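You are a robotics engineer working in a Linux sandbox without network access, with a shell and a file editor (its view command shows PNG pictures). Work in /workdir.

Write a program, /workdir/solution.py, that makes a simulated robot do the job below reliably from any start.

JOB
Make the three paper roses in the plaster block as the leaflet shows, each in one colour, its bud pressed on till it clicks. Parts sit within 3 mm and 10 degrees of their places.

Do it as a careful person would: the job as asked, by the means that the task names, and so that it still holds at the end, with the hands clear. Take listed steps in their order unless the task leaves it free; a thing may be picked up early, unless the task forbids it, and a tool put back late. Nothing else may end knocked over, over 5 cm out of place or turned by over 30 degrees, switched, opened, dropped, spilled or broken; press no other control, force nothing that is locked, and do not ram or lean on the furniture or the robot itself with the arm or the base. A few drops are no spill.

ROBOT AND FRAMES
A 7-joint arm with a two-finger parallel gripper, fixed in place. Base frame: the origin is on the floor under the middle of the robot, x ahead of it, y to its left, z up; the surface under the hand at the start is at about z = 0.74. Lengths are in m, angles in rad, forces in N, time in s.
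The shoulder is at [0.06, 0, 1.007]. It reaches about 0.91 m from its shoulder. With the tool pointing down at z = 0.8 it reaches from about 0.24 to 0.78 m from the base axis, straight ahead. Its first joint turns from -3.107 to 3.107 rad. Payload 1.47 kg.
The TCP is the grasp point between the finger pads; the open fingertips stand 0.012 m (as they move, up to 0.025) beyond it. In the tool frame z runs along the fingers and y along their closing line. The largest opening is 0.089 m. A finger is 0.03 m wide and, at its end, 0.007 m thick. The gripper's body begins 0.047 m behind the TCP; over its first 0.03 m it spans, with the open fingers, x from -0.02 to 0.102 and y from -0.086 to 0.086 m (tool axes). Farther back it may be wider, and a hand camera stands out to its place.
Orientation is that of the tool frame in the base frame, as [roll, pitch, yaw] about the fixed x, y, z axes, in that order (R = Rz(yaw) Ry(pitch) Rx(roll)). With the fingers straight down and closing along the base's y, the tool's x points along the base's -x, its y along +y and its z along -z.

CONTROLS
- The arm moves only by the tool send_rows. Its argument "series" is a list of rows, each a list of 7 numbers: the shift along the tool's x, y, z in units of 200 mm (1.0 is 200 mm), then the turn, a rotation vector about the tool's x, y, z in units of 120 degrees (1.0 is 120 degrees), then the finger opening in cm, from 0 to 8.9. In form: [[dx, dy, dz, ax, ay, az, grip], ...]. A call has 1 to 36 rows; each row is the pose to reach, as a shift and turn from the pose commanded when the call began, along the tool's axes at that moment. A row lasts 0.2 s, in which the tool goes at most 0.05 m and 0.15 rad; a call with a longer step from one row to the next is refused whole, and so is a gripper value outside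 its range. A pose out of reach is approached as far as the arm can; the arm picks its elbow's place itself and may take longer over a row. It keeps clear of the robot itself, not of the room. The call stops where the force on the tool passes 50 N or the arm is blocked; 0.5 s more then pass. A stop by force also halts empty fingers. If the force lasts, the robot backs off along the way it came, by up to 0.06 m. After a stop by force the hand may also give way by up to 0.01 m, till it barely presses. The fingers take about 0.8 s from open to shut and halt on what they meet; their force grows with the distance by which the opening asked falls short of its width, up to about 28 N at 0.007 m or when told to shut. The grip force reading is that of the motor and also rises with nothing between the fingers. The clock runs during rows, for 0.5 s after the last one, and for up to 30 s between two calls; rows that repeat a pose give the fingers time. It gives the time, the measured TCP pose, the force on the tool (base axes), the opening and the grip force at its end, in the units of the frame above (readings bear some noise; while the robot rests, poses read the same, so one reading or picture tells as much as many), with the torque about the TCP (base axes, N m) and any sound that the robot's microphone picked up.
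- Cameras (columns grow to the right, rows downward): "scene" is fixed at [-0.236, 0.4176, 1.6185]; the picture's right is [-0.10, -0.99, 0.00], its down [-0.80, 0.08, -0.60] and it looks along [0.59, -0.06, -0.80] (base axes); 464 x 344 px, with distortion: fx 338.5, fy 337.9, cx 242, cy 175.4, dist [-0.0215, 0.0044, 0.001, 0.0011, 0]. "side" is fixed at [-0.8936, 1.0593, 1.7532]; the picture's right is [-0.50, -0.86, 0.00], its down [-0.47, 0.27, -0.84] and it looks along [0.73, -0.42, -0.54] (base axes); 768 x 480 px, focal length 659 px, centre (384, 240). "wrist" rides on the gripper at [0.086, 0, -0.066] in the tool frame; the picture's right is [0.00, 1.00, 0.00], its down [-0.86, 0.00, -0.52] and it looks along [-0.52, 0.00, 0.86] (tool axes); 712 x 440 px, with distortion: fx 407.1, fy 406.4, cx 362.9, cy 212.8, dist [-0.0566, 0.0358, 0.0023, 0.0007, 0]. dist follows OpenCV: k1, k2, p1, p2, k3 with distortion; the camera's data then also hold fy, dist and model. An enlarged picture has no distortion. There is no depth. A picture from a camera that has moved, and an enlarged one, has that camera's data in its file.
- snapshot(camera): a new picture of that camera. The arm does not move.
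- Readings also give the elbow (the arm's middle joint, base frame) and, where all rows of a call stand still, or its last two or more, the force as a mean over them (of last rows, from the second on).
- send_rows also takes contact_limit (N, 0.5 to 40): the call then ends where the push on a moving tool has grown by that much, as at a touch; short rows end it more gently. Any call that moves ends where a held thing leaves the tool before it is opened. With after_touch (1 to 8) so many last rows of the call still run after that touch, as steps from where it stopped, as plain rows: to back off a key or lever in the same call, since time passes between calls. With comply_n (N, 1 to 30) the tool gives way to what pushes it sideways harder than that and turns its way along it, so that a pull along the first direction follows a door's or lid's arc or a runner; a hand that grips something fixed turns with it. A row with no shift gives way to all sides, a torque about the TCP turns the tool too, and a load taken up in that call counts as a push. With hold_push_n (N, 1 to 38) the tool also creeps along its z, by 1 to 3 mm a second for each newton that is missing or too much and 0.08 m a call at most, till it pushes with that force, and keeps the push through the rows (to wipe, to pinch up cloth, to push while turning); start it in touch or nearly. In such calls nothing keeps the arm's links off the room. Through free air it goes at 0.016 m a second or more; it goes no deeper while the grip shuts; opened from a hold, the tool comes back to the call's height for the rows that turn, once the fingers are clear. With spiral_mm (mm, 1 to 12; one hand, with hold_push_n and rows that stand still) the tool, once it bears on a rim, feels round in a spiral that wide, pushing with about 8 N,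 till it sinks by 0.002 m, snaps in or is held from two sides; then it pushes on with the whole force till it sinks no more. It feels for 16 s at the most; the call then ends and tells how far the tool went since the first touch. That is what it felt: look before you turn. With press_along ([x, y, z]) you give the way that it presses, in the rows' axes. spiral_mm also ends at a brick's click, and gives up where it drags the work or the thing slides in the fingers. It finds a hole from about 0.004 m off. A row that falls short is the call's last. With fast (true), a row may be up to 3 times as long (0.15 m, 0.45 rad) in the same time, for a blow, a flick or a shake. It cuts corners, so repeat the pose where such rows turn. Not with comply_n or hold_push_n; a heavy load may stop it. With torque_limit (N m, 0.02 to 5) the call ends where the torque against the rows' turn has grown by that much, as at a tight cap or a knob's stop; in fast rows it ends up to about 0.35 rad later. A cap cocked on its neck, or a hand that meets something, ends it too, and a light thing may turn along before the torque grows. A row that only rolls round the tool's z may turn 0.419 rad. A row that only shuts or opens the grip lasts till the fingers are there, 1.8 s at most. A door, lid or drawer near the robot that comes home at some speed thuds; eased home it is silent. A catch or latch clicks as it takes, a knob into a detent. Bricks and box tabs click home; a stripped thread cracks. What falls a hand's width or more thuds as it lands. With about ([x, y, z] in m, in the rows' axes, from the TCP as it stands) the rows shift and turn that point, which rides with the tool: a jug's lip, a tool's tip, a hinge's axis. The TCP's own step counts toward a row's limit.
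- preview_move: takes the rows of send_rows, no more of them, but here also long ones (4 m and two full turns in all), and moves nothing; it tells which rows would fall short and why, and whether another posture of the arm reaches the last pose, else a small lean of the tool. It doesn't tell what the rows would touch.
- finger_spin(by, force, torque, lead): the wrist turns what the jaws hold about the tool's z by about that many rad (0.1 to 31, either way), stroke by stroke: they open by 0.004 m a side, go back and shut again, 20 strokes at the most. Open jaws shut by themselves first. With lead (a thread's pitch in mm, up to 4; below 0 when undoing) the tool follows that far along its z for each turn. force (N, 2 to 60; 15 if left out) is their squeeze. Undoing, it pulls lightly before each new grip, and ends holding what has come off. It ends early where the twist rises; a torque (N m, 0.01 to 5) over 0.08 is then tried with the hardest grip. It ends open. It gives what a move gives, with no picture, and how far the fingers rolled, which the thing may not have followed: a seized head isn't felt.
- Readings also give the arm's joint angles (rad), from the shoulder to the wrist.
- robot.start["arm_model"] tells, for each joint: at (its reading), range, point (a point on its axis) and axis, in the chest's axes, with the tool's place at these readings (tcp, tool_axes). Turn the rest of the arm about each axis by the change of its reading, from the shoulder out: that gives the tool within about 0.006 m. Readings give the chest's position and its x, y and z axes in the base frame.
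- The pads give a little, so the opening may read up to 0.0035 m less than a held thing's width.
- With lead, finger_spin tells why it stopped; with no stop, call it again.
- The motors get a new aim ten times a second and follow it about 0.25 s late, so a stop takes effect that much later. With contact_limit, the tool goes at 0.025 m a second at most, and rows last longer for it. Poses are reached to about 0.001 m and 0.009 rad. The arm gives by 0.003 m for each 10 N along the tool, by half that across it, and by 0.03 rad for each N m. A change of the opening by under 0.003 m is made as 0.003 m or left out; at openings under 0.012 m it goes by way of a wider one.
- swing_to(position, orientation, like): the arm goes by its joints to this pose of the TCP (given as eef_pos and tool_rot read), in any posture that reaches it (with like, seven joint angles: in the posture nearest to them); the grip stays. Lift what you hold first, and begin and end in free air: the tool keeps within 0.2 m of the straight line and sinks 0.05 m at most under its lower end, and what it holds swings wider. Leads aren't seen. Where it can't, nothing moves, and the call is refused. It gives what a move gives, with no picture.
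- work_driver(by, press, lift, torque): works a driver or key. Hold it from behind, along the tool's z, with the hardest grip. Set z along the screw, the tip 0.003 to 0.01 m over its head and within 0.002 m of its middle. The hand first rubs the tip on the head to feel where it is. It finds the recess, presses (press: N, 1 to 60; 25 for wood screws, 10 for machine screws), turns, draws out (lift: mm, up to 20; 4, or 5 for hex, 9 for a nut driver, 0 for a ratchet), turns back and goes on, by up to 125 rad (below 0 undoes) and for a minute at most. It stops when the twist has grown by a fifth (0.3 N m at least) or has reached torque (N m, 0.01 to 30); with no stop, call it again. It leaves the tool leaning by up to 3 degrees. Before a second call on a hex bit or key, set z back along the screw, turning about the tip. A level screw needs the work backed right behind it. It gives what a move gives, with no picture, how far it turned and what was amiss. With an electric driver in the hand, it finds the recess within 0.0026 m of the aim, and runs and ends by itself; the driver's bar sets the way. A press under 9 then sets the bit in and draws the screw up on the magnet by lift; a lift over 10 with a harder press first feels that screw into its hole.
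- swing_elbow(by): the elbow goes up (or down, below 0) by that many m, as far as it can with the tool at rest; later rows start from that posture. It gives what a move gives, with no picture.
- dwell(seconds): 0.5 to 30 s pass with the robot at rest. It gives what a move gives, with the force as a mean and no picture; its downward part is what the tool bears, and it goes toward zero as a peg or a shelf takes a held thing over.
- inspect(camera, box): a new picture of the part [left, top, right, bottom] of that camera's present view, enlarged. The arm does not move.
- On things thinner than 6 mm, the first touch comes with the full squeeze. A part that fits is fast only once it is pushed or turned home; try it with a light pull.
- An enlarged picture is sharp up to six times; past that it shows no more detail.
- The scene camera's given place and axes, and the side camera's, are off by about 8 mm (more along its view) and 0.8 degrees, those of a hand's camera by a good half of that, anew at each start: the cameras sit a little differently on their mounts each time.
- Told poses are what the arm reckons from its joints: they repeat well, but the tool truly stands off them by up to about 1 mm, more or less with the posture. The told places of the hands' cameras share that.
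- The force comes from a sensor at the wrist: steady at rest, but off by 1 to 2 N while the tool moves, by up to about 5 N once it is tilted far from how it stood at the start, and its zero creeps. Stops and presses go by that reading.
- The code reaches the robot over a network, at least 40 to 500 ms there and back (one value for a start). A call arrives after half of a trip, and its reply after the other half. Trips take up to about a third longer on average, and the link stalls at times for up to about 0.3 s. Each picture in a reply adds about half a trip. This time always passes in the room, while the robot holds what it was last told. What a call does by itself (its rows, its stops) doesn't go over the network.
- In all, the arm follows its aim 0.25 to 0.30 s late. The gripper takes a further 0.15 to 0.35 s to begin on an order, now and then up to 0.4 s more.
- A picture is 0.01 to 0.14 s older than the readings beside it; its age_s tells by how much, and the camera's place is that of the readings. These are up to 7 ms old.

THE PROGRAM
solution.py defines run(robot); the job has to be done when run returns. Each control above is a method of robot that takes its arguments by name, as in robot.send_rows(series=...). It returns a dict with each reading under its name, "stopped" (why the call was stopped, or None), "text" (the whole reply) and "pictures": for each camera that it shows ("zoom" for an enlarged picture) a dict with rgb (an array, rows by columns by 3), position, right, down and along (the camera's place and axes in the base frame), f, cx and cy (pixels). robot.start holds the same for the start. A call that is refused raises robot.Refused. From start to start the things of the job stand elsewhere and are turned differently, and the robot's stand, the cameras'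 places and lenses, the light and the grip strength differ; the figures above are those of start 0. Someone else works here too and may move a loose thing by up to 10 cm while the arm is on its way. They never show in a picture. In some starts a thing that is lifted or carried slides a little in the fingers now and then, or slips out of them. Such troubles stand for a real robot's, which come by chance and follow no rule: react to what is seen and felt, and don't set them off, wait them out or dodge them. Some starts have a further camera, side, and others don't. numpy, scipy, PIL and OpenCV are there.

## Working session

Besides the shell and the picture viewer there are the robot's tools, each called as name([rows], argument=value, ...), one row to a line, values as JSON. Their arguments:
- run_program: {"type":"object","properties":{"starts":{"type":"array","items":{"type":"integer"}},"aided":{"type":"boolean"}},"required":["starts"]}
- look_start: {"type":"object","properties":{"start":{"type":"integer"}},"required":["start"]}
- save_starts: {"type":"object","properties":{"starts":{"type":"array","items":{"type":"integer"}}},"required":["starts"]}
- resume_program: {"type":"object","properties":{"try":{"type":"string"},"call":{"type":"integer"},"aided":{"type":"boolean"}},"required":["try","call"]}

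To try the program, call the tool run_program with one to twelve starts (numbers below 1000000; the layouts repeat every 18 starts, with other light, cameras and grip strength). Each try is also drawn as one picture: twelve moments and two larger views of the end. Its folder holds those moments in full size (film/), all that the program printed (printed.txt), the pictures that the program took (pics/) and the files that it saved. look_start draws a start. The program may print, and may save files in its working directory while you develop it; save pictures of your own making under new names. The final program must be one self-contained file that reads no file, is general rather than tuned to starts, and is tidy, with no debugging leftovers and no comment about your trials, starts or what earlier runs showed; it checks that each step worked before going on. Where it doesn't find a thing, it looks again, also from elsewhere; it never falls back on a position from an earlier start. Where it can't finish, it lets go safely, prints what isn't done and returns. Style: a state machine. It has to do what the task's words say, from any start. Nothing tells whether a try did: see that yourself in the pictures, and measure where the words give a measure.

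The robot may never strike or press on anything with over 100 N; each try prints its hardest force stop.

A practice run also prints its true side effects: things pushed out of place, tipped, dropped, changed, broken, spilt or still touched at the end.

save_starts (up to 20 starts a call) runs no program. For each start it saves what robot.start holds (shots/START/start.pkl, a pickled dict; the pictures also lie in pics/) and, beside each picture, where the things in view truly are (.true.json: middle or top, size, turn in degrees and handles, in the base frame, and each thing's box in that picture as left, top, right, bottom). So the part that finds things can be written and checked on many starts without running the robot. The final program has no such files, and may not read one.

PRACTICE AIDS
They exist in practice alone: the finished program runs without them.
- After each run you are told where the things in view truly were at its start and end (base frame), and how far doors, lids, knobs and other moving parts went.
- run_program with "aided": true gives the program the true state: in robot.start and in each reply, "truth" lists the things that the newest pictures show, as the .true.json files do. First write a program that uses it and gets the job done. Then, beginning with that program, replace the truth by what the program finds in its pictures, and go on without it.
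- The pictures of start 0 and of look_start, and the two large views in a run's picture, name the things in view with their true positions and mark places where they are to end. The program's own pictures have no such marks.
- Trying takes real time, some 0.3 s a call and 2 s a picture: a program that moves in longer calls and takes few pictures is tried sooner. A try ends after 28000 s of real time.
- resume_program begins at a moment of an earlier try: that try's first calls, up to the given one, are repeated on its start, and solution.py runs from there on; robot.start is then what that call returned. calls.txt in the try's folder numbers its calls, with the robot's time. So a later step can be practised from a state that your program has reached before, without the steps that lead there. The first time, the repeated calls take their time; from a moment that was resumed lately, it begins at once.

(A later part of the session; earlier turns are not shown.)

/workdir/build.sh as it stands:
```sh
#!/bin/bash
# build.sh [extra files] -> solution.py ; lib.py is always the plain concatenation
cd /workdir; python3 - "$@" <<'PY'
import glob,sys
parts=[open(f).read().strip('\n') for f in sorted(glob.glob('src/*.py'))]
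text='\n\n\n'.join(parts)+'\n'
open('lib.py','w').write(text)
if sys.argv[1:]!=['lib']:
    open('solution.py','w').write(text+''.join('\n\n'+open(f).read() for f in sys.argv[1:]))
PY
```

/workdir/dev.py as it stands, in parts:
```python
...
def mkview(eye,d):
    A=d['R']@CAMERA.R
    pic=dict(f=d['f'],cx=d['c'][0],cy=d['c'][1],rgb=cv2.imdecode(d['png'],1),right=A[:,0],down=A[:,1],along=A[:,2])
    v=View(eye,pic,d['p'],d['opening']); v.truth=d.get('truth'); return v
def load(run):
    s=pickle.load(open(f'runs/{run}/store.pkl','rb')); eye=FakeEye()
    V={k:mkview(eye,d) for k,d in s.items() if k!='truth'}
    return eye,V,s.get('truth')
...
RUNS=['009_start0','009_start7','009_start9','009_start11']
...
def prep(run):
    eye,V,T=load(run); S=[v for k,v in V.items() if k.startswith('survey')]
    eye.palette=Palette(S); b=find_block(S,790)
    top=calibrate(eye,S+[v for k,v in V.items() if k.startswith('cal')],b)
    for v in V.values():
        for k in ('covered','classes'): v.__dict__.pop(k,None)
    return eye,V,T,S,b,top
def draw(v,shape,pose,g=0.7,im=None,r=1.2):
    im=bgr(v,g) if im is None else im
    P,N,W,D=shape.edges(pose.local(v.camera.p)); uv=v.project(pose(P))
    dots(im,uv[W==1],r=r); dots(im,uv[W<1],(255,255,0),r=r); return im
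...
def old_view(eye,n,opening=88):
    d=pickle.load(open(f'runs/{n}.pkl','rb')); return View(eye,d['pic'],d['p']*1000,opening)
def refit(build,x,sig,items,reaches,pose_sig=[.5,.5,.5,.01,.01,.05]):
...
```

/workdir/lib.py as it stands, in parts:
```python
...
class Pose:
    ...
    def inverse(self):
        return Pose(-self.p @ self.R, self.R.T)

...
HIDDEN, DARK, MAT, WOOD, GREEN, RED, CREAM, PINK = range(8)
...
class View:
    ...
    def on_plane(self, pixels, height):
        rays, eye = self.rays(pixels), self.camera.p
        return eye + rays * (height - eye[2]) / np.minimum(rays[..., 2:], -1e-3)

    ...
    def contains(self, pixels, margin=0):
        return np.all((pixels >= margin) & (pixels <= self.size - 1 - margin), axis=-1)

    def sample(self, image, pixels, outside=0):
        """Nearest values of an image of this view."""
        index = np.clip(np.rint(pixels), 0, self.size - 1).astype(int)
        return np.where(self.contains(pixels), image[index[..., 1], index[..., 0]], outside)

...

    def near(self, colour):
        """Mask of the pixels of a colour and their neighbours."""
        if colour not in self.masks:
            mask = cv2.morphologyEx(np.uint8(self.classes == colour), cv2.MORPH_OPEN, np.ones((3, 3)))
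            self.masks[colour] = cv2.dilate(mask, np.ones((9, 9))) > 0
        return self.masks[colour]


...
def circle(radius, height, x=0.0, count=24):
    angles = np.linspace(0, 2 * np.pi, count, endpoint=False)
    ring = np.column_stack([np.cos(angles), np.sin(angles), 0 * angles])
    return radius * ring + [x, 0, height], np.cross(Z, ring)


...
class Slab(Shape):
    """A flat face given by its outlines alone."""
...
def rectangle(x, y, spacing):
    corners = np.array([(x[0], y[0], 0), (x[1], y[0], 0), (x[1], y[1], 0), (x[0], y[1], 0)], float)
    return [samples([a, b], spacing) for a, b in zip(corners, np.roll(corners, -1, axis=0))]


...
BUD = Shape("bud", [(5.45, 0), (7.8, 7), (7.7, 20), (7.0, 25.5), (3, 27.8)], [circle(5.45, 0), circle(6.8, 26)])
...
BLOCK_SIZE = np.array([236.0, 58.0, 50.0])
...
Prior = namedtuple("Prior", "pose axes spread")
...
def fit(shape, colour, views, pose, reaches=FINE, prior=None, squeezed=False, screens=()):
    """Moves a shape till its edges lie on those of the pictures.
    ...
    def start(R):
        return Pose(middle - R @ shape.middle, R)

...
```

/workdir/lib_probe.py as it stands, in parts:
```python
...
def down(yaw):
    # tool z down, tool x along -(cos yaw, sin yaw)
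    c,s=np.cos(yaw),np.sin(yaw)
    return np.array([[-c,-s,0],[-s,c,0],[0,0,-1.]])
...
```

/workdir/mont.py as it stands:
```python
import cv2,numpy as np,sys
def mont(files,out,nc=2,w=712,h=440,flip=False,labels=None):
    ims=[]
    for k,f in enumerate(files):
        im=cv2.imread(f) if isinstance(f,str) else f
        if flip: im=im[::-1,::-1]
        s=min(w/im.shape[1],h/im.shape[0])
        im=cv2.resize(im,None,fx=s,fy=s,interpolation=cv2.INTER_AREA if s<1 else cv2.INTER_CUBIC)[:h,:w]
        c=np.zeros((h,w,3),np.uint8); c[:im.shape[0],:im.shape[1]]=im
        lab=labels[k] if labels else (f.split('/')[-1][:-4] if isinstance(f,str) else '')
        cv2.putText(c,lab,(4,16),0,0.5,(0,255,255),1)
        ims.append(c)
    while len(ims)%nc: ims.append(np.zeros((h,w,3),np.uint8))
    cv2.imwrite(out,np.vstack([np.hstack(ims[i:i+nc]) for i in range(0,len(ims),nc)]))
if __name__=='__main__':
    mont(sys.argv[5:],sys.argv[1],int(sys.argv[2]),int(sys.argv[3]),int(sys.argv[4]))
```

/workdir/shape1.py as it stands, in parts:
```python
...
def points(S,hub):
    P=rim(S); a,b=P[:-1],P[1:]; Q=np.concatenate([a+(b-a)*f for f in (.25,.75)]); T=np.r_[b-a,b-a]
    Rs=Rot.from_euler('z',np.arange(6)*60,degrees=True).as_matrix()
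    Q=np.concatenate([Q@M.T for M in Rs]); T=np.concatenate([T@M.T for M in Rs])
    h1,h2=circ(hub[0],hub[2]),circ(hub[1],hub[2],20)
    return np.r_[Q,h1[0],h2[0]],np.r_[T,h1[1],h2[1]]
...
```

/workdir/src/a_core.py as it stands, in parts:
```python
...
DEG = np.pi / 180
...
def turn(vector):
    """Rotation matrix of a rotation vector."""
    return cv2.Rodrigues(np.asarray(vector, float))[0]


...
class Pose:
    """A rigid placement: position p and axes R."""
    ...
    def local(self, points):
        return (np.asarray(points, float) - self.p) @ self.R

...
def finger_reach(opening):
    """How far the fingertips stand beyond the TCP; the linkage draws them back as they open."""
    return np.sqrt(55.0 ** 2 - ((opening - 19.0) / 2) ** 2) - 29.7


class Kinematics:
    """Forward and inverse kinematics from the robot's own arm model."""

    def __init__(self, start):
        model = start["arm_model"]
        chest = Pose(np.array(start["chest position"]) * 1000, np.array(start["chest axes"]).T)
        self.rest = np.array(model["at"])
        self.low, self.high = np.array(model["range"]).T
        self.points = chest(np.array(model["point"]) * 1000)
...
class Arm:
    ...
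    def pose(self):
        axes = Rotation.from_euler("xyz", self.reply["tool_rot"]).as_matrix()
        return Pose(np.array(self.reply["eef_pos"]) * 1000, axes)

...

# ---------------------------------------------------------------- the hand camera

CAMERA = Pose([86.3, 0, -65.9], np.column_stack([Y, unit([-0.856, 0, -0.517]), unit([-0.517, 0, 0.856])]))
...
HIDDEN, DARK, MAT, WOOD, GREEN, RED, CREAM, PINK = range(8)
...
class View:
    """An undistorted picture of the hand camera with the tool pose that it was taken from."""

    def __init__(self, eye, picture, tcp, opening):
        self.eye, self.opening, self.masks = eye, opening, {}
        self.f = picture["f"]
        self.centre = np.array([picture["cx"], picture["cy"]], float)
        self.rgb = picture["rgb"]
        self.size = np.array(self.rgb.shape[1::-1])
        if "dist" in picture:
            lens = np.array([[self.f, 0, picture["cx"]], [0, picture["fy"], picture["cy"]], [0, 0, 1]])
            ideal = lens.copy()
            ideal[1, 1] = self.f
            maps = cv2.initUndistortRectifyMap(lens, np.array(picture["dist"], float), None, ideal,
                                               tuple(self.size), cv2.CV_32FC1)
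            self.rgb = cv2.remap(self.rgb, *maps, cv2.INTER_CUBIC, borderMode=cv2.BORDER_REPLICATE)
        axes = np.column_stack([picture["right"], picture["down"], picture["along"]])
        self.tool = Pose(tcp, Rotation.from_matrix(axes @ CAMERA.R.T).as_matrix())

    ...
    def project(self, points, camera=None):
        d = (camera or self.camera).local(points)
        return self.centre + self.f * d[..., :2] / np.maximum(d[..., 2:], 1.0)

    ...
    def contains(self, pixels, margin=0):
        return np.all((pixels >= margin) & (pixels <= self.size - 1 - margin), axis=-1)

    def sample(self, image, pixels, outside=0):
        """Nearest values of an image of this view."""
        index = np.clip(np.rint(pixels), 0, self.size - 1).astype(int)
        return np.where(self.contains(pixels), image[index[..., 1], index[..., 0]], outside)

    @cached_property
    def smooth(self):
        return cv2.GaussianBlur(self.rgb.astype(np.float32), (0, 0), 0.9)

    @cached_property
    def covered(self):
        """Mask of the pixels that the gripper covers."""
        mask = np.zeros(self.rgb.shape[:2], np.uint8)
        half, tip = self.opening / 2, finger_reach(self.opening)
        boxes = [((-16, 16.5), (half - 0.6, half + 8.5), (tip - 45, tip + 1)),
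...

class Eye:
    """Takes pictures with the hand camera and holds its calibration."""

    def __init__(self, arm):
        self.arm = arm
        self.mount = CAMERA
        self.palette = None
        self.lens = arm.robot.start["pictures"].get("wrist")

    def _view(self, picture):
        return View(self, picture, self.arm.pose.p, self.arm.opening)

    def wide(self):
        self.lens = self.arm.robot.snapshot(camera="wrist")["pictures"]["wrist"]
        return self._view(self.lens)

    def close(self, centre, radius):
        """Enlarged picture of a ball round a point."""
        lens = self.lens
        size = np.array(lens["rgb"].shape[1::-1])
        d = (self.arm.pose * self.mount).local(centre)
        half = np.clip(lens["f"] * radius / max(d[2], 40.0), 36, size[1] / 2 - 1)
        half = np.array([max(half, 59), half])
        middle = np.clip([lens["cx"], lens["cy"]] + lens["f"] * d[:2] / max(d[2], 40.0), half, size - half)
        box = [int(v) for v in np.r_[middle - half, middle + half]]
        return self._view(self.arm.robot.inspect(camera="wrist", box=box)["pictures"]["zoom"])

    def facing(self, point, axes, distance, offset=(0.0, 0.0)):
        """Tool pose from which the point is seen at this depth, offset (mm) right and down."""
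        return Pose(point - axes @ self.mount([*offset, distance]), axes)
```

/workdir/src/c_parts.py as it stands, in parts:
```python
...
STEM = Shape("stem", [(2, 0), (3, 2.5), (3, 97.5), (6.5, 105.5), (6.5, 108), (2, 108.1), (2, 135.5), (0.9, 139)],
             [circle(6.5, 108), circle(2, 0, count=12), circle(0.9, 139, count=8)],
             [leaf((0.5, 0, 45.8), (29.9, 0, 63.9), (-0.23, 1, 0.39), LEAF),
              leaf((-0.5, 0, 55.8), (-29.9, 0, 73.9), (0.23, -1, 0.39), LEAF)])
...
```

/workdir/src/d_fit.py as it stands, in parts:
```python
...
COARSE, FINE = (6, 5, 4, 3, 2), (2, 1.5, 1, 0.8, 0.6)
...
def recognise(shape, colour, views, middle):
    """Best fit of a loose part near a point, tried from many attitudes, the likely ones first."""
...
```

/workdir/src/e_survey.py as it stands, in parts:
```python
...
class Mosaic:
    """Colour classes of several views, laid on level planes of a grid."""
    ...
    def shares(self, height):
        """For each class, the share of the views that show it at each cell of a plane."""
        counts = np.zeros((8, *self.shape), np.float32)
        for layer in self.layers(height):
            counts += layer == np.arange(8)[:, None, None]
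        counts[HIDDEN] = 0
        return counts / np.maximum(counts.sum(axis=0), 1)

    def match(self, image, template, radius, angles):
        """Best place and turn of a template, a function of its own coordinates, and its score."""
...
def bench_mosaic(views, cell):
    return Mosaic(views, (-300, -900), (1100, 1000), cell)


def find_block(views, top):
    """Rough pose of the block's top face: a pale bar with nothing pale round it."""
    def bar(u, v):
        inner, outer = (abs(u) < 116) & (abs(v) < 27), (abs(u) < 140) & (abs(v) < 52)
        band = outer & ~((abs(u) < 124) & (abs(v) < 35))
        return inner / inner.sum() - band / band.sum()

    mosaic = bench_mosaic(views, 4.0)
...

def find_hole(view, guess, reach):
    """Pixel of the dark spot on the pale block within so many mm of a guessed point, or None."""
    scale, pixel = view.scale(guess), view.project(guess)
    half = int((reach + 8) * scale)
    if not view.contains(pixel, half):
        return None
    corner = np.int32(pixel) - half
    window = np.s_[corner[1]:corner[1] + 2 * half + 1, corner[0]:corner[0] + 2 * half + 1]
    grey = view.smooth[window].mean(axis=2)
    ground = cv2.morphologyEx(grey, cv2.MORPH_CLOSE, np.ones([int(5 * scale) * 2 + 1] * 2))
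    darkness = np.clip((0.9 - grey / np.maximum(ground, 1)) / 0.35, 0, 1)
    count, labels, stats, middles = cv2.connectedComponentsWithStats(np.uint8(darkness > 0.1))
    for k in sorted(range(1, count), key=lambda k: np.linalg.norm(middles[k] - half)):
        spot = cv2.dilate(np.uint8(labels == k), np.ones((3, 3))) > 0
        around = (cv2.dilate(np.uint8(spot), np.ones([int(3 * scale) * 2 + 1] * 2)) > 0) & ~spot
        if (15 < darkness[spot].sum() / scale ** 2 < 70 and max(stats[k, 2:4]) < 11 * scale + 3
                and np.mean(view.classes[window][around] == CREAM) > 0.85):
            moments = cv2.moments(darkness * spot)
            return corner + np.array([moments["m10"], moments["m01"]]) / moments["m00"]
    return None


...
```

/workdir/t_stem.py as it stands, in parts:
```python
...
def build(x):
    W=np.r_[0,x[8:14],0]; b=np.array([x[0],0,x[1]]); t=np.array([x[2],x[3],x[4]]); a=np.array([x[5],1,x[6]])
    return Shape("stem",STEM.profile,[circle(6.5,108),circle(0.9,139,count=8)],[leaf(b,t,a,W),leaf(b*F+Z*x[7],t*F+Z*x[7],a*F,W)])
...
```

View /workdir/v/a.png

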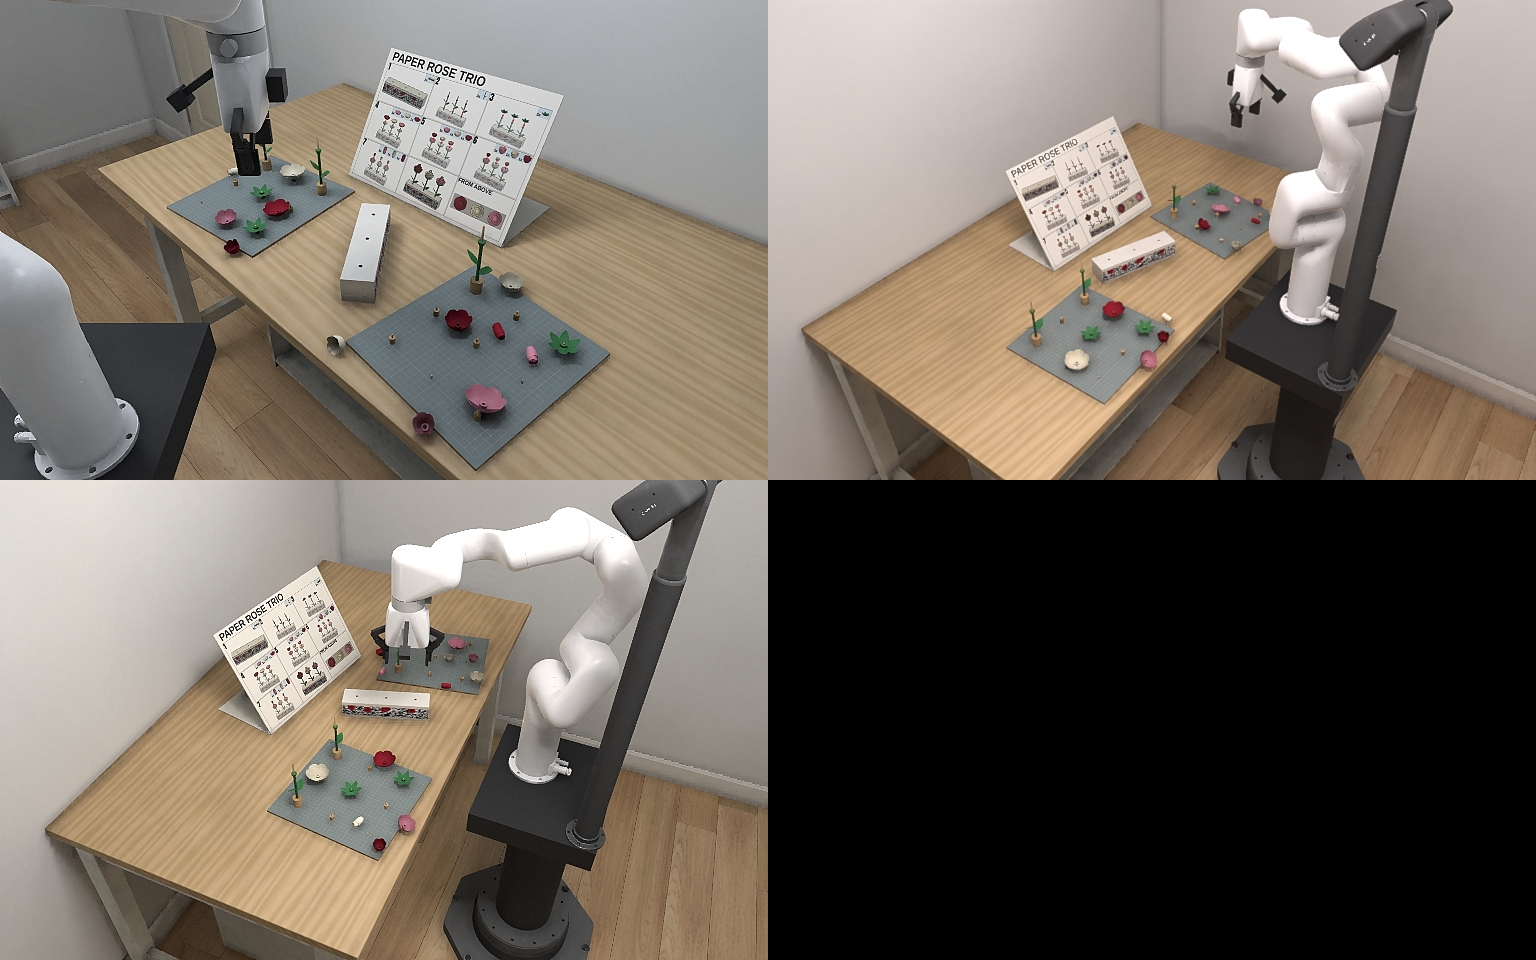

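```bash
cd /workdir
python3 - <<'EOF'
s=open('src/a_core.py').read()
a=s.index('# ---------------------------------------------------------------- the hand camera')
head,cam=s[:a],s[a:]
head=head.replace('''class Kinematics:''','''def finger_boxes(opening):
    """The fingers and their linkage as boxes in the tool frame: [box, axis, (low, high)]."""
    half, tip = opening / 2, finger_reach(opening)
    boxes = np.array([((-15, 15), (half, half + 7), (tip - 16, tip)),
                      ((-15, 15), (half, half + 17), (tip - 50, tip - 15)),
                      ((-16, 16), (half, half + 42), (tip - 75, tip - 31))])
    return np.r_[boxes, np.sort(boxes * [[1], [-1], [1]])]


BODY_BOXES = np.array([((-22, 22), (-45, 45), (-80, -47)), ((-40, 40), (-45, 45), (-150, -70)),
                       ((-68, -35), (-28, 28), (-150, -80)), ((62, 114), (-24, 24), (-110, -47)),
                       ((30, 90), (-10, 10), (-150, -70)), ((-50, 50), (-50, 50), (-310, -140))], float)


def corners(boxes):
    return boxes[:, np.arange(3), list(itertools.product((0, 1), repeat=3))]


def box_distance(points, boxes):
    """Signed distance of each point from the nearest box."""
    beyond = abs(points[:, None] - boxes.mean(axis=2)) - np.ptp(boxes, axis=2) / 2
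    return np.min(np.linalg.norm(np.maximum(beyond, 0), axis=2) + np.minimum(beyond.max(axis=2), 0), axis=1)


class Kinematics:''')
open('src/a_core.py','w').write(head.rstrip()+'\n')
a=cam.index('    @cached_property\n    def covered'); b=cam.index('    @cached_property\n    def classes')
cam=cam[:a]+'''    def outline_mask(self, bodies):
        """Mask of convex bodies, each given by points."""
        mask = np.zeros(self.rgb.shape[:2], np.uint8)
        for body in bodies:
            cv2.fillConvexPoly(mask, cv2.convexHull(np.int32(np.clip(self.project(body), -1e4, 1e4))), 1)
        return mask > 0

    @cached_property
    def covered(self):
        """Mask of the pixels that the hand and its load hide."""
        return self.outline_mask(self.tool(body) for body in self.screens)

'''+cam[b:]
cam=cam.replace('''tcp, opening):
        self.eye, self.opening, self.masks = eye, opening, {}''','''tcp, screens):
        self.eye, self.screens, self.masks = eye, screens, {}''')
a=cam.index('class Eye:')
cam=cam[:a]+'''class Eye:
    """Takes pictures with the hand camera and holds its calibration."""

    def __init__(self, arm):
        self.arm = arm
        self.mount = CAMERA
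        self.palette = None
        self.lens = arm.robot.start["pictures"].get("wrist") or self._snapshot()
        self.size = np.array(self.lens["rgb"].shape[1::-1])

    def _snapshot(self):
        return self.arm.robot.snapshot(camera="wrist")["pictures"]["wrist"]

    def _screens(self, load):
        """Convex bodies in the tool frame that block the view: the fingers and what they carry."""
        bodies = list(corners(finger_boxes(self.arm.opening + 1) + [-1, 1]))
        return bodies if load is None else bodies + [load]

    def _pixels(self, points):
        d = self.mount.local(points)
        return [self.lens["cx"], self.lens["cy"]] + self.lens["f"] * d[..., :2] / np.maximum(d[..., 2:], 10)

    def wide(self, load=None):
        return View(self, self._snapshot(), self.arm.pose.p, self._screens(load))

    def close(self, centre, radius, load=None):
        """Enlarged picture of a ball round a point."""
        point = self.arm.pose.local(centre)
        half = np.clip(self.lens["f"] * radius / max(self.mount.local(point)[2], 40), 36, self.size[1] / 2 - 1)
        half = np.array([max(half, 59), half])
        middle = np.clip(self._pixels(point), half, self.size - half)
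        reply = self.arm.robot.inspect(camera="wrist", box=[int(v) for v in np.r_[middle - half, middle + half]])
        return View(self, reply["pictures"]["zoom"], self.arm.pose.p, self._screens(load))

    def sees(self, tool, centre, radius, load=None):
        """Whether a ball would be in free view from a tool pose."""
        point = tool.local(centre)
        pixel, margin = self._pixels(point), self.lens["f"] * radius / max(self.mount.local(point)[2], 10)
        hulls = [cv2.convexHull(np.float32(self._pixels(body))) for body in self._screens(load)]
        return (np.all((pixel > margin + 10) & (pixel < self.size - margin - 10))
                and all(cv2.pointPolygonTest(hull, pixel.tolist(), True) < -margin for hull in hulls))

    def facing(self, point, axes, distance, offset=(0.0, 0.0)):
        """Tool pose from which the point is seen at this depth, offset (mm) right and down."""
        return Pose(point - axes @ self.mount([*offset, distance]), axes)
'''
open('src/a_eye.py','w').write(cam)
s=open('dev.py').read()
s=s.replace("v=View(eye,pic,d['p'],d['opening'])","v=View(eye,pic,d['p'],d['screens'] if 'screens' in d else list(corners(finger_boxes(d['opening']+1)+[-1,1])))").replace("d['p']*1000,opening)","d['p']*1000,list(corners(finger_boxes(opening+1)+[-1,1])))")
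open('dev.py','w').write(s)

s=open('src/c_parts.py').read()
s+='''LEAFLET_SIZE = np.array([420.0, 335.0])
LEAFLET_SLOPE = 60 * DEG
LEAFLET = Slab("leaflet", rectangle((-210, 210), (0, 335), 10))
MAT_THICKNESS = 6.0
'''
open('src/c_parts.py','w').write(s)

s=open('src/e_survey.py').read()
s=s.replace('''    return Mosaic(views, (-300, -900), (1100, 1000), cell)
''','''    return Mosaic(views, (-300, -900), (1100, 1000), cell)


def local_mosaic(views, centre, reach, cell):
    return Mosaic(views, centre[:2] - reach, centre[:2] + reach, cell)


def disc(radius):
    return cv2.getStructuringElement(cv2.MORPH_ELLIPSE, [2 * int(radius) + 1] * 2)
''')
s=s.replace('''def find_hole(''','''def find_leaflet(views, block, table):
    """Pose of the leaflet's lower edge: a printed card near the block with bare table round its foot."""
    def card(u, v):
        inner = (abs(u) < 205) & (v > 4) & (v < 60)
        front = (abs(u) < 205) & (v < -4) & (v > -30)
        sides = (abs(u) > 225) & (abs(u) < 260) & (v > -30) & (v < 40)
        return inner / inner.sum() - 0.5 * front / front.sum() - 0.5 * sides / sides.sum()

    mosaic = local_mosaic(views, block.p, 600, 6.0)
    shares = mosaic.shares(table + 4)
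    paper = shares[[CREAM, PINK, RED]].sum(axis=0) - shares[[WOOD, MAT]].sum(axis=0)
    angles = np.arctan2(block.p[1], block.p[0]) + np.arange(-160, -20, 3) * DEG
    score, place, angle = mosaic.match(paper, card, 270, angles)
    if score < 1.35:
        return None
    rough = Pose([*place, table + 4], turn(Z * angle) @ turn(X * LEAFLET_SLOPE))
    prior = Prior(rough, turn(Z * angle), [10, 10, 1, 0.01, 0.01, 0.1])
    return fit(LEAFLET, CREAM, facing_views(views, rough.p, 4), rough, (15, 12, 8, 6, 4, 3), prior).pose


def facing_views(views, point, count):
    """The views that have a point nearest to their middle."""
    return sorted(views, key=lambda view: np.linalg.norm(view.project(point) - view.centre))[:count]


Spot = namedtuple("Spot", "colour middle radius standing")


def find_standing_stems(views, table):
    """Places where an upright line is green all along, as seen from several sides."""
    mosaic = bench_mosaic(views, 2.0)
    heights = table + np.array([36, 50, 80, 92, 104, 112])
    score = cv2.GaussianBlur(sum(mosaic.shares(z)[GREEN] for z in heights) / len(heights), (0, 0), 0.7)
    spots = []
    while score.max() > 0.6:
        peak = np.unravel_index(score.argmax(), score.shape)
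        spots.append(Spot(GREEN, np.r_[mosaic.place(peak), table + MAT_THICKNESS + STEM.middle[2]], 30.0, True))
        cv2.circle(score, [int(v) for v in peak[::-1]], 18, 0, -1)
    return spots


def find_spots(mosaic, table):
    """Patches of the parts' colours, each with the radius of the largest circle that it holds."""
    height = table + 18
    shares, spots = mosaic.shares(height), []
    for colour in (GREEN, RED, CREAM, PINK):
        mask = cv2.morphologyEx(np.uint8(shares[colour] > 0.55), cv2.MORPH_OPEN, disc(2.5 / mosaic.cell))
        mask = cv2.morphologyEx(mask, cv2.MORPH_CLOSE, disc(5 / mosaic.cell))
        depth = cv2.distanceTransform(mask, cv2.DIST_L2, 5) * mosaic.cell
        room = cv2.GaussianBlur(depth, (0, 0), 3 / mosaic.cell) * (cv2.dilate(depth, disc(45 / mosaic.cell)) < 40)
        while room.max() > 3.5:
            peak = np.unravel_index(room.argmax(), room.shape)
            spots.append(Spot(colour, np.r_[mosaic.place(peak), height], float(depth[peak]), False))
            cv2.circle(room, [int(v) for v in peak[::-1]], int((1.2 * depth[peak] + 6) / mosaic.cell), 0, -1)
    return spots


def find_hole(''')
open('src/e_survey.py','w').write(s)
EOF
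cat > t_sur.py <<'EOF'
from dev import *
for r in RUNS:
    eye,V,T,S,b,top=prep(r); t0=time.time(); L=find_leaflet(S,top,740); print(r,L.p,L.spin/DEG,time.time()-t0)
    for v in S:
        card=L([(-215,-5,0),(215,-5,0),(215,340,0),(-215,340,0)]); blk=top(corners(np.array([[(-122,122),(-33,33),(-50,2)]],float))[0])
        v.classes=np.where(v.outline_mask([card,blk]),0,v.classes).astype(np.uint8)
    t0=time.time(); sp=find_standing_stems(S,740); t1=time.time(); sp+=find_spots(bench_mosaic(S,2.),740); print(t1-t0,time.time()-t1)
    for s in sp:
        t=min(T,key=lambda t:np.linalg.norm(np.array(t['centre'][:2])*1000-s.middle[:2])); d=np.linalg.norm(np.array(t['centre'][:2])*1000-s.middle[:2])
        print('  ',s.colour,s.middle[:2],'%.1f'%s.radius,s.standing,(t['name'][:12],round(d,1)) if d<15 else '',end='')
    print()
EOF
python3 t_sur.py
```

```text
009_start0 [598.46 493.98 744.75] -49.79813483442569 0.2669179439544678
0.6030077934265137 0.3459968566894531
   4 [574. 294.] 30.0 True ('rose stem', np.float64(2.0))   4 [304. 602.] 30.0 True ('rose stem', np.float64(1.4))   4 [166. 718.] 30.0 True ('rose stem', np.float64(1.4))   4 [162. 582.] 30.0 True ('green calyx', np.float64(12.5))   4 [680. 164.] 30.0 True    4 [170. 472.] 30.0 True    4 [702. 164.] 18.4 False ('green calyx', np.float64(2.2))   4 [182. 458.] 17.2 False ('green calyx', np.float64(1.0))   4 [174. 588.] 17.2 False ('green calyx', np.float64(1.0))   4 [324. 606.] 10.0 False    4 [590. 288.] 8.4 False    4 [580. 302.] 6.0 False ('rose stem', np.float64(8.9))   5 [278. 500.] 25.6 False ('red large pe', np.float64(1.4))   5 [488. 146.] 18.8 False ('red medium p', np.float64(2.2))   5 [ 88. 484.] 12.8 False ('red small pe', np.float64(2.2))   5 [658. 134.] 7.2 False    6 [240. 666.] 26.8 False ('cream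 large ', np.float64(7.8))   6 [-236.  460.] 24.0 False    6 [-146. -514.] 22.0 False    6 [-114. -516.] 20.0 False    6 [1000.  -14.] 19.2 False    6 [ 962. -114.] 16.8 False    6 [ 648. -198.] 18.0 False    6 [390. 120.] 17.6 False ('cream medium', np.float64(3.2))   6 [ 786. -610.] 16.0 False    6 [ 908. -434.] 14.0 False    6 [ 632. -758.] 13.2 False    6 [ 446. -870.] 12.8 False    6 [592. 352.] 14.0 False ('cream small ', np.float64(2.8))   6 [ 982. -234.] 12.0 False    6 [ 870. -122.] 11.2 False    6 [966. -88.] 12.0 False    6 [ 622. -204.] 10.0 False    6 [ 674. -204.] 8.0 False    6 [ 634. -252.] 8.4 False    6 [966. -66.] 8.8 False    6 [106. 576.] 8.8 False    6 [-268.  472.] 6.4 False    6 [  32. -898.] 5.6 False    6 [-228.  494.] 6.4 False    6 [ 228. -696.] 5.6 False    6 [ 760. -610.] 4.4 False    6 [-158. -544.] 5.6 False    6 [-224.  428.] 4.0 False    6 [ -84. -514.] 5.6 False    6 [980.   6.] 5.6 False    6 [974. -26.] 4.4 False    6 [ 610. -754.] 4.0 False    6 [-210.  424.] 6.0 False    7 [624. 208.] 25.6 False ('pink large p', np.float64(3.0))   7 [ 32. 592.] 20.4 False ('pink medium ', np.float64(1.0))   7 [640.  42.] 13.2 False ('pink small p', np.float64(1.4))   7 [446. 222.] 8.4 False 
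009_start7 [553.24 551.57 744.27] -32.596905625036484 0.2704005241394043
0.5179667472839355 0.3237013816833496
   4 [594. 304.] 30.0 True ('rose stem', np.float64(1.0))   4 [272. 604.] 30.0 True ('rose stem', np.float64(1.0))   4 [142. 728.] 30.0 True ('rose stem', np.float64(1.4))   4 [136. 588.] 30.0 True ('green calyx', np.float64(11.7))   4 [704. 186.] 30.0 True    4 [132. 476.] 30.0 True ('green calyx', np.float64(12.7))   4 [732. 186.] 18.4 False ('green calyx', np.float64(1.0))   4 [140. 468.] 18.4 False ('green calyx', np.float64(1.4))   4 [142. 600.] 16.8 False ('green calyx', np.float64(2.0))   4 [292. 608.] 10.0 False    4 [162. 742.] 10.0 False    4 [610. 302.] 8.4 False    5 [220. 514.] 22.8 False ('red large pe', np.float64(2.8))   5 [578. 166.] 19.2 False ('red medium p', np.float64(1.0))   5 [128. 390.] 10.0 False ('red small pe', np.float64(2.0))   5 [644.  30.] 7.2 False    6 [210. 672.] 28.4 False ('cream large ', np.float64(6.3))   6 [-138. -512.] 22.0 False    6 [-238.  456.] 21.2 False    6 [448. 128.] 21.2 False ('cream medium', np.float64(1.0))   6 [-104. -512.] 19.6 False    6 [ 626. -726.] 19.2 False    6 [ 890. -404.] 19.2 False    6 [ 960. -208.] 18.0 False    6 [ 776. -578.] 18.4 False    6 [ 450. -836.] 18.4 False    6 [ 646. -194.] 17.6 False    6 [984.  -4.] 17.6 False    6 [948. -66.] 14.0 False    6 [ 244. -900.] 12.8 False    6 [588. 370.] 14.0 False ('cream small ', np.float64(1.4))   6 [ 620. -200.] 10.0 False    6 [ 970. -234.] 10.8 False    6 [ 894. -432.] 10.0 False    6 [ 620. -754.] 10.0 False    6 [ 774. -606.] 8.8 False    6 [998. -26.] 10.0 False    6 [ 436. -862.] 10.0 False    6 [ 632. -246.] 8.4 False    6 [ 678. -198.] 7.2 False    6 [240. 748.] 8.4 False    6 [-226.  428.] 6.0 False    6 [-136.  928.] 7.2 False    6 [ 898.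 -448.] 6.0 False    6 [ 776. -622.] 5.6 False    6 [  70. -804.] 5.6 False    6 [ 618. -256.] 5.6 False    6 [ 614. -770.] 5.6 False    6 [-268.  462.] 4.4 False    7 [534. 232.] 26.4 False ('pink large p', np.float64(2.0))   7 [152. 806.] 15.2 False ('pink medium ', np.float64(1.4))   7 [648.  80.] 14.0 False ('pink small p', np.float64(2.2))   7 [482. 266.] 8.0 False 
009_start9 [658.62  13.6  744.48] -94.09696571538443 0.2659449577331543
0.5697405338287354 0.31486964225769043
   4 [542. 444.] 30.0 True ('rose stem', np.float64(1.0))   4 [550. 266.] 30.0 True ('rose stem', np.float64(2.2))   4 [ 560. -180.] 30.0 True ('rose stem', np.float64(2.2))   4 [444. 356.] 30.0 True ('green calyx', np.float64(10.0))   4 [ 544. -348.] 30.0 True ('green calyx', np.float64(12.0))   4 [370. 274.] 30.0 True    4 [454. 348.] 17.2 False ('green calyx', np.float64(2.8))   4 [364. 254.] 17.6 False ('green calyx', np.float64(1.4))   4 [ 544. -360.] 17.2 False ('green calyx', np.float64(0.0))   4 [560. 434.] 8.4 False    4 [ 560. -196.] 6.0 False    5 [464. 232.] 21.6 False ('red large pe', np.float64(3.6))   5 [ 300. -246.] 15.2 False ('red medium p', np.float64(2.0))   5 [484. 504.] 11.6 False ('red small pe', np.float64(2.2))   5 [ 350. -144.] 8.0 False    6 [ 616. -720.] 38.8 False    6 [552. 354.] 27.2 False ('cream large ', np.float64(5.1))   6 [ 424. -864.] 23.6 False    6 [ 404. -136.] 20.8 False ('cream medium', np.float64(2.2))   6 [ 606. -772.] 20.0 False    6 [ 554. -740.] 19.6 False    6 [ 658. -688.] 18.4 False    6 [ 570. -694.] 16.4 False    6 [512. 842.] 17.6 False    6 [582. 752.] 16.0 False    6 [ -98. -748.] 14.4 False    6 [ 474. -658.] 13.2 False    6 [ 420. -264.] 14.8 False ('cream small ', np.float64(3.6))   6 [ 766. -646.] 14.4 False    6 [ 410. -896.] 12.8 False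    6 [-128. -628.] 12.0 False    6 [606. 748.] 12.0 False    6 [792. 208.] 10.4 False    6 [ 10. 562.] 10.8 False    6 [156. 602.] 10.0 False    6 [774. 212.] 10.0 False    6 [ 676. -666.] 7.2 False    6 [336. 466.] 10.0 False    6 [ 242. -600.] 8.0 False    6 [ 130. -600.] 8.0 False    6 [626. 746.] 8.4 False    6 [ 812. -204.] 8.0 False    6 [810. 202.] 7.2 False    6 [ 234. -560.] 8.0 False    6 [758. 214.] 8.0 False    6 [  18. -898.] 5.6 False    6 [744. 216.] 6.0 False    6 [ 798. -202.] 6.0 False    6 [168. 614.] 6.4 False    6 [ 604. -802.] 5.6 False    6 [ 786. -204.] 6.0 False    6 [ 588. -676.] 4.0 False    6 [ 686. -676.] 4.0 False    6 [ 774. -202.] 6.0 False    6 [ 760. -202.] 6.0 False    6 [ 554. -676.] 4.0 False    7 [ 490. -154.] 27.2 False ('pink large p', np.float64(2.2))   7 [388. 498.] 18.8 False ('pink medium ', np.float64(2.2))   7 [ 420. -352.] 13.2 False ('pink small p', np.float64(1.0))   7 [ 476. -344.] 8.0 False 
009_start11 [522.3  517.   744.39] -43.102827526516855 0.2800321578979492
0.5947344303131104 0.3229048252105713
   4 [228. 692.] 30.0 True ('rose stem', np.float64(2.0))   4 [626. 246.] 30.0 True ('rose stem', np.float64(2.0))   4 [352. 562.] 30.0 True ('rose stem', np.float64(1.4))   4 [220. 558.] 30.0 True ('green calyx', np.float64(5.0))   4 [732. 122.] 30.0 True    4 [214. 440.] 30.0 True ('green calyx', np.float64(8.1))   4 [214. 432.] 18.4 False ('green calyx', np.float64(1.0))   4 [754. 116.] 18.4 False ('green calyx', np.float64(2.8))   4 [222. 564.] 18.4 False ('green calyx', np.float64(2.2))   4 [240. 702.] 7.2 False ('rose stem', np.float64(14.4))   4 [254. 698.] 6.4 False    4 [646. 238.] 6.4 False    5 [306. 512.] 24.0 False ('red large pe', np.float64(3.2))   5 [608.  72.] 18.8 False ('red medium p', np.float64(2.2))   5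 [278. 698.] 12.0 False ('red small pe', np.float64(1.0))   5 [632.  12.] 7.2 False    6 [294. 632.] 29.6 False ('cream large ', np.float64(6.4))   6 [-116.  936.] 26.8 False    6 [-142. -532.] 25.6 False    6 [724.  30.] 21.2 False ('cream medium', np.float64(2.2))   6 [ 682. -224.] 18.4 False    6 [-106. -528.] 20.0 False    6 [-240.  452.] 20.4 False    6 [1000.  -68.] 20.0 False    6 [-16. 916.] 19.6 False    6 [ 970. -130.] 17.6 False    6 [1030.  -62.] 16.0 False    6 [ 656. -210.] 16.8 False    6 [ 654. -262.] 14.0 False    6 [  8. 932.] 13.2 False    6 [468.  88.] 13.2 False ('cream small ', np.float64(2.0))   6 [ -76. -526.] 11.6 False    6 [ 776. -668.] 10.8 False    6 [ 610. -806.] 10.0 False    6 [ 908. -492.] 10.0 False    6 [ 998. -288.] 10.0 False    6 [  12. -898.] 8.4 False    6 [ 26. 942.] 8.4 False    6 [196. 514.] 8.8 False    6 [-224.  426.] 7.2 False    6 [-154. -566.] 6.4 False    6 [ 634. -272.] 7.2 False    6 [-270.  460.] 6.4 False    6 [ -94. -738.] 7.2 False    6 [ 40. 952.] 5.6 False    7 [514. 190.] 27.2 False ('pink large p', np.float64(3.6))   7 [ 60. 622.] 19.2 False ('pink medium ', np.float64(2.2))   7 [548. 100.] 14.0 False ('pink small p', np.float64(2.8))   7 [748. 228.] 8.4 False 
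```

```bash
cd /workdir && python3 - <<'EOF'
s=open('src/e_survey.py').read()
s=s.replace("return counts / np.maximum(counts.sum(axis=0), 1)","return counts / np.maximum(counts.sum(axis=0), min(2, len(self.views)))")
a=s.index('def find_standing_stems'); b=s.index('def find_hole(')
s=s[:a]+'''def find_standing_stems(views, table):
    """Places where an upright line is green all along, and where a stem's shape fits."""
    mosaic = bench_mosaic(views, 2.0)
    heights = table + np.array([36, 50, 80, 92, 104, 112])
    score = cv2.GaussianBlur(sum(mosaic.shares(z)[GREEN] for z in heights) / len(heights), (0, 0), 0.7)
    spots = []
    while score.max() > 0.55:
        peak = np.unravel_index(score.argmax(), score.shape)
        cv2.circle(score, [int(v) for v in peak[::-1]], 15, 0, -1)
        foot = np.r_[mosaic.place(peak), table + MAT_THICKNESS]
        found = recognise_standing(facing_views(views, foot + STEM.middle, 3), foot)
        if found.support > 0.45:
            spots.append(Spot(GREEN, found.pose(STEM.middle), 30.0, True))
    return spots


def find_spots(mosaic, table):
    """Small patches of the parts' colours, each with the radius of the largest circle that it holds."""
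    height, cell = table + 18, mosaic.cell
    shares, spots = mosaic.shares(height), []
    for colour in (GREEN, RED, CREAM, PINK):
        mask = cv2.morphologyEx(np.uint8(shares[colour] > 0.55), cv2.MORPH_OPEN, disc(2.5 / cell))
        mask = cv2.morphologyEx(mask, cv2.MORPH_CLOSE, disc(5 / cell))
        _, labels, stats, _ = cv2.connectedComponentsWithStats(mask)
        mask[stats[labels, cv2.CC_STAT_AREA] * cell ** 2 > 8000] = 0
        depth = cv2.distanceTransform(mask, cv2.DIST_L2, 5) * cell
        room = cv2.GaussianBlur(depth, (0, 0), 3 / cell)
        while room.max() > 3.5:
            peak = np.unravel_index(room.argmax(), room.shape)
            spots.append(Spot(colour, np.r_[mosaic.place(peak), height], max(float(depth[peak]), 3.0), False))
            cv2.circle(room, [int(v) for v in peak[::-1]], int((1.2 * depth[peak] + 6) / cell), 0, -1)
    return spots


'''+s[b:]
open('src/e_survey.py','w').write(s)
s=open('src/d_fit.py').read()
s+='''

def recognise_standing(views, foot):
    """Best fit of a stem that stands about upright on a point."""
    def attempt(pose, reaches):
        return fit(STEM, None, views, pose, reaches, Prior(pose, np.eye(3), [4, 4, 2, 0.02, 0.02, 0.5]))

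    rough = sorted((attempt(Pose(foot, turn(Z * spin)), COARSE) for spin in np.arange(0, 360, 30) * DEG), key=merit)
    return max((attempt(r.pose, FINE) for r in rough[-3:]), key=merit)
'''
open('src/d_fit.py','w').write(s)
EOF
cat > src/f_bench.py <<'EOF'
# ---------------------------------------------------------------- what is known of the bench

Part = namedtuple("Part", "shape colour pose")


def balls(points, radius):
    points = np.reshape(points, (-1, 3))
    return np.column_stack([points, np.broadcast_to(radius, len(points))])


def lattice(spacing, *spans):
    ticks = [np.linspace(low, high, int(np.ceil((high - low) / spacing)) + 1) for low, high in spans]
    return np.array(list(itertools.product(*ticks)))


class Bench:
    """The places of the things, and the room that they leave for the hand. Obstacles are balls."""

    def __init__(self, block):
        self.block = block
        self.table = block.p[2] - BLOCK_SIZE[2]
        self.leaflet = None
        self.spots = []
        self.roses = [[], [], []]
        self.mosaic, self.mats, self.free = None, None, None

    def update(self, views):
        """Maps the mats and the loose parts anew."""
        self.leaflet = find_leaflet(views, self.block, self.table) or self.leaflet
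        self.blank(views)
        self.mosaic = bench_mosaic(views, 2.0)
        mat = np.uint8(self.mosaic.shares(self.table + MAT_THICKNESS)[MAT] > 0.7)
        self.free = cv2.morphologyEx(mat, cv2.MORPH_OPEN, disc(3))
        count, labels, stats, _ = cv2.connectedComponentsWithStats(self.free)
        self.mats = np.zeros_like(mat)
        for k in range(1, count):
            frame = cv2.minAreaRect(cv2.findNonZero(np.uint8(labels == k)))
            if stats[k, cv2.CC_STAT_AREA] > max(0.6 * np.prod(frame[1]), 8000):
                cv2.fillConvexPoly(self.mats, np.int32(np.rint(cv2.boxPoints(frame))), 1)
        self.mats = 2 * (cv2.distanceTransform(self.mats, cv2.DIST_L2, 5)
                         - cv2.distanceTransform(1 - self.mats, cv2.DIST_L2, 5))
        stems = find_standing_stems(views, self.table)
        for view in views:
            view.hide([stem.middle - STEM.middle + lattice(70, (-25, 25), (-25, 25), (45, 75)) for stem in stems],
                      GREEN)
        self.spots = stems + find_spots(self.mosaic, self.table)

    def blank(self, views):
        """Takes the block, the roses and the leaflet out of the views' colour classes."""
        bodies = [self.block(lattice(300, (-121, 121), (-32, 32), (-50, 2)))]
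        bodies += [part.pose(1.1 * (part.shape.skin - part.shape.middle) + part.shape.middle)
                   for rose in self.roses for part in rose]
        if self.leaflet:
            bodies.append(self.leaflet(lattice(500, (-214, 214), (-4, 345), (0, 0))))
            bodies.append(self.leaflet.p + lattice(500, (-214, 214), (0, 190), (0, 0))
                          @ (self.leaflet.R @ turn(-X * LEAFLET_SLOPE)).T)
        for view in views:
            view.hide(bodies)

    def on_mat(self, points):
        """How far points lie within the edge of a mat; below 0 outside."""
        index = np.rint((np.asarray(points)[..., :2] - self.mosaic.low) / self.mosaic.cell)
        index = np.clip(index, 0, np.array(self.mosaic.shape) - 1).astype(int)
        return self.mats[index[..., 0], index[..., 1]]

    def floor(self, points):
        return self.table + MAT_THICKNESS * (self.on_mat(points) > -2)

    def move_block(self, block):
        change = block * self.block.inverse()
        self.roses = [[part._replace(pose=change * part.pose) for part in rose] for rose in self.roses]
        self.block = block

    def obstacles(self, without=None):
        """All that is known to stand on the table, but for the low things round a point."""
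        shell = lattice(9, (-113, 113), (-24, 24), (-45, -5))
        shell = shell[(abs(shell[:, 0]) > 112) | (abs(shell[:, 1]) > 23) | (shell[:, 2] > -6)]
        found = [balls(self.block(shell), 10)]
        if self.leaflet:
            found.append(balls(self.leaflet(lattice(14, (-210, 210), (0, 335), (0, 0))), 13))
        found += [balls(part.pose(part.shape.skin), 0.3) for rose in self.roses for part in rose]
        for spot in self.spots:
            gap = np.inf if without is None else np.linalg.norm((spot.middle - without)[:2])
            if spot.standing and gap > 15:
                found.append(balls(spot.middle + np.outer([-55, -10, 25, 45, 63], Z), [16, 36, 12, 12, 12]))
            elif not spot.standing and gap > 60 and self.on_mat(spot.middle) > -200:
                found.append(balls(spot.middle - 4 * Z, max(spot.radius, 11) + 6))
        return np.concatenate(found)

    def clutter(self, views, part):
        """Pegs, sockets and other parts that close views show round a part, as short posts."""
        middle = part.pose(part.shape.middle)
        mosaic = local_mosaic(views, middle, 66, 1.5)
        cells = mosaic.place(np.moveaxis(np.indices(mosaic.shape), 0, -1))
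        cells = np.dstack([cells, np.full(mosaic.shape, self.table + 18)])
        outline = part.pose(part.shape.middle + 1.08 * (part.shape.skin - part.shape.middle))
        foreign, bare = np.zeros((2, *mosaic.shape), bool)
        for view in views:
            pixels = view.project(cells)
            classes = np.where(view.sample(view.outline_mask([outline]), pixels), HIDDEN,
                               view.sample(view.classes, pixels))
            wood = self.on_mat(view.on_plane(pixels, self.table + MAT_THICKNESS)) > 7
            thing = (classes >= GREEN) | (classes == WOOD) & wood
            foreign |= thing
            bare |= ~thing & (classes != HIDDEN)
        posts = cv2.morphologyEx(np.uint8(foreign & ~bare), cv2.MORPH_OPEN, np.ones((3, 3))) > 0
        return balls([cells[::2, ::2][posts[::2, ::2]] + Z * z for z in (-8, 0, 7)], 3)

    def clearance(self, obstacles, tool, opening, load=None):
        """The least gap between the hand, with its load (points in the tool frame), and the things."""
        boxes = np.r_[finger_boxes(opening), BODY_BOXES]
        ends = tool(corners(boxes).reshape(-1, 3))
        if load is not None:
            boxes = np.r_[boxes, [np.column_stack([load.min(axis=0), load.max(axis=0)])]]
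            ends = np.r_[ends, tool(load)]
        points = tool.local(obstacles[:, :3])
        near = np.all((points > boxes[..., 0].min(axis=0) - 60) & (points < boxes[..., 1].max(axis=0) + 60), axis=1)
        gaps = box_distance(points[near], boxes) - obstacles[near, 3]
        return min(np.min(ends[:, 2] - self.floor(ends)), np.min(gaps, initial=45.0))
EOF
python3 - <<'EOF'
s=open('/workdir/src/a_eye.py').read()
s=s.replace('''    def near(self, colour):''','''    def hide(self, bodies, colour=None):
        """Marks convex bodies as hidden in the classes, or only what they show of one colour."""
        self.classes[self.outline_mask(bodies) & (colour is None or self.classes == colour)] = HIDDEN

    def near(self, colour):''')
open('/workdir/src/a_eye.py','w').write(s)
EOF
cat > t_sur.py <<'EOF'
from dev import *
ims=[]
for r in RUNS:
    eye,V,T,S,b,top=prep(r); t0=time.time(); B=Bench(top); B.update(S); print(r,time.time()-t0,len(B.obstacles()))
    for s in B.spots:
        t=min(T,key=lambda t:np.linalg.norm(np.array(t['centre'][:2])*1000-s.middle[:2])); d=np.linalg.norm(np.array(t['centre'][:2])*1000-s.middle[:2])
        if d>8 or s.standing: print('(%d %d,%d r%.0f %s mat %d)'%(s.colour,*s.middle[:2],s.radius,'ST' if s.standing else '',B.on_mat(s.middle)),end=' ')
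    print(len(B.spots))
    for s in B.spots:
        if s.radius<11 and s.colour>GREEN and B.on_mat(s.middle)>-100:
            for k in V:
                if k.startswith('part') and k.endswith('a'):
                    vs=[V[k],V[k[:-1]+'b']]
                    if all(v.contains(v.project(s.middle),40) for v in vs):
                        t0=time.time(); f=recognise(BUD,s.colour,vs,s.middle-4*Z); print('   bud',s.colour,k,'%.2f'%f.support,f.pose(BUD.middle)-s.middle,'%.0f'%(f.pose.tilt/DEG),'%.1fs'%(time.time()-t0))
                        im=draw(vs[0],BUD,f.pose,r=.7); u=vs[0].project(f.pose(BUD.middle)).astype(int); ims.append(im[max(0,u[1]-70):u[1]+70,max(0,u[0]-70):u[0]+70])
mont(ims,'v/a.png',6,280,280)
EOF
python3 t_sur.py
```

```text
009_start0 3.137650966644287 1314
(4 575,293 r30 ST mat 50) (4 303,602 r30 ST mat 47) (4 166,718 r30 ST mat 49) (5 658,134 r7  mat 57) (6 104,576 r9  mat 93) (7 444,222 r8  mat 11) 18
   bud 5 part4a 0.70 [-0.41 -1.03 -2.84] 89 0.2s
   bud 6 part14a 0.71 [ 3.08  0.46 -4.65] 93 0.2s
009_start7 3.084386110305786 1314
(4 594,305 r30 ST mat 48) (4 142,730 r30 ST mat 49) (4 272,605 r30 ST mat 49) (5 646,30 r7  mat 9) (6 244,742 r7  mat -27) (7 480,266 r8  mat -11) 18
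   bud 5 part0a 0.76 [-0.02 -0.43 -4.46] 90 0.2s
   bud 6 part14a 0.61 [  0.43   8.24 -13.07] 84 0.5s
   bud 7 part4a 0.55 [-0.63 -0.96 -8.03] 69 0.5s
009_start9 3.145941972732544 1317
(4 542,444 r30 ST mat 51) (4 552,265 r30 ST mat 50) (4 561,-181 r30 ST mat 51) (5 350,-144 r8  mat 31) (6 602,-690 r16  mat -277) (6 10,562 r11  mat -302) (6 156,602 r10  mat -185) (6 336,466 r10  mat 18) (6 596,-714 r8  mat -300) (6 234,-560 r8  mat -188) (6 168,614 r6  mat -183) (7 476,-344 r8  mat 60) 24
   bud 7 part1a 0.71 [-0.95  0.16 -3.77] 89 0.2s
009_start11 3.142374277114868 1307
(4 352,562 r30 ST mat 49) (4 240,702 r7  mat 39) (4 646,238 r7  mat 45) (4 254,698 r6  mat 32) (5 630,14 r7  mat 58) (6 196,514 r10  mat 96) (7 746,232 r8  mat -22) 19
   bud 5 part1a 0.77 [-0.89  0.07 -4.79] 91 0.2s
```

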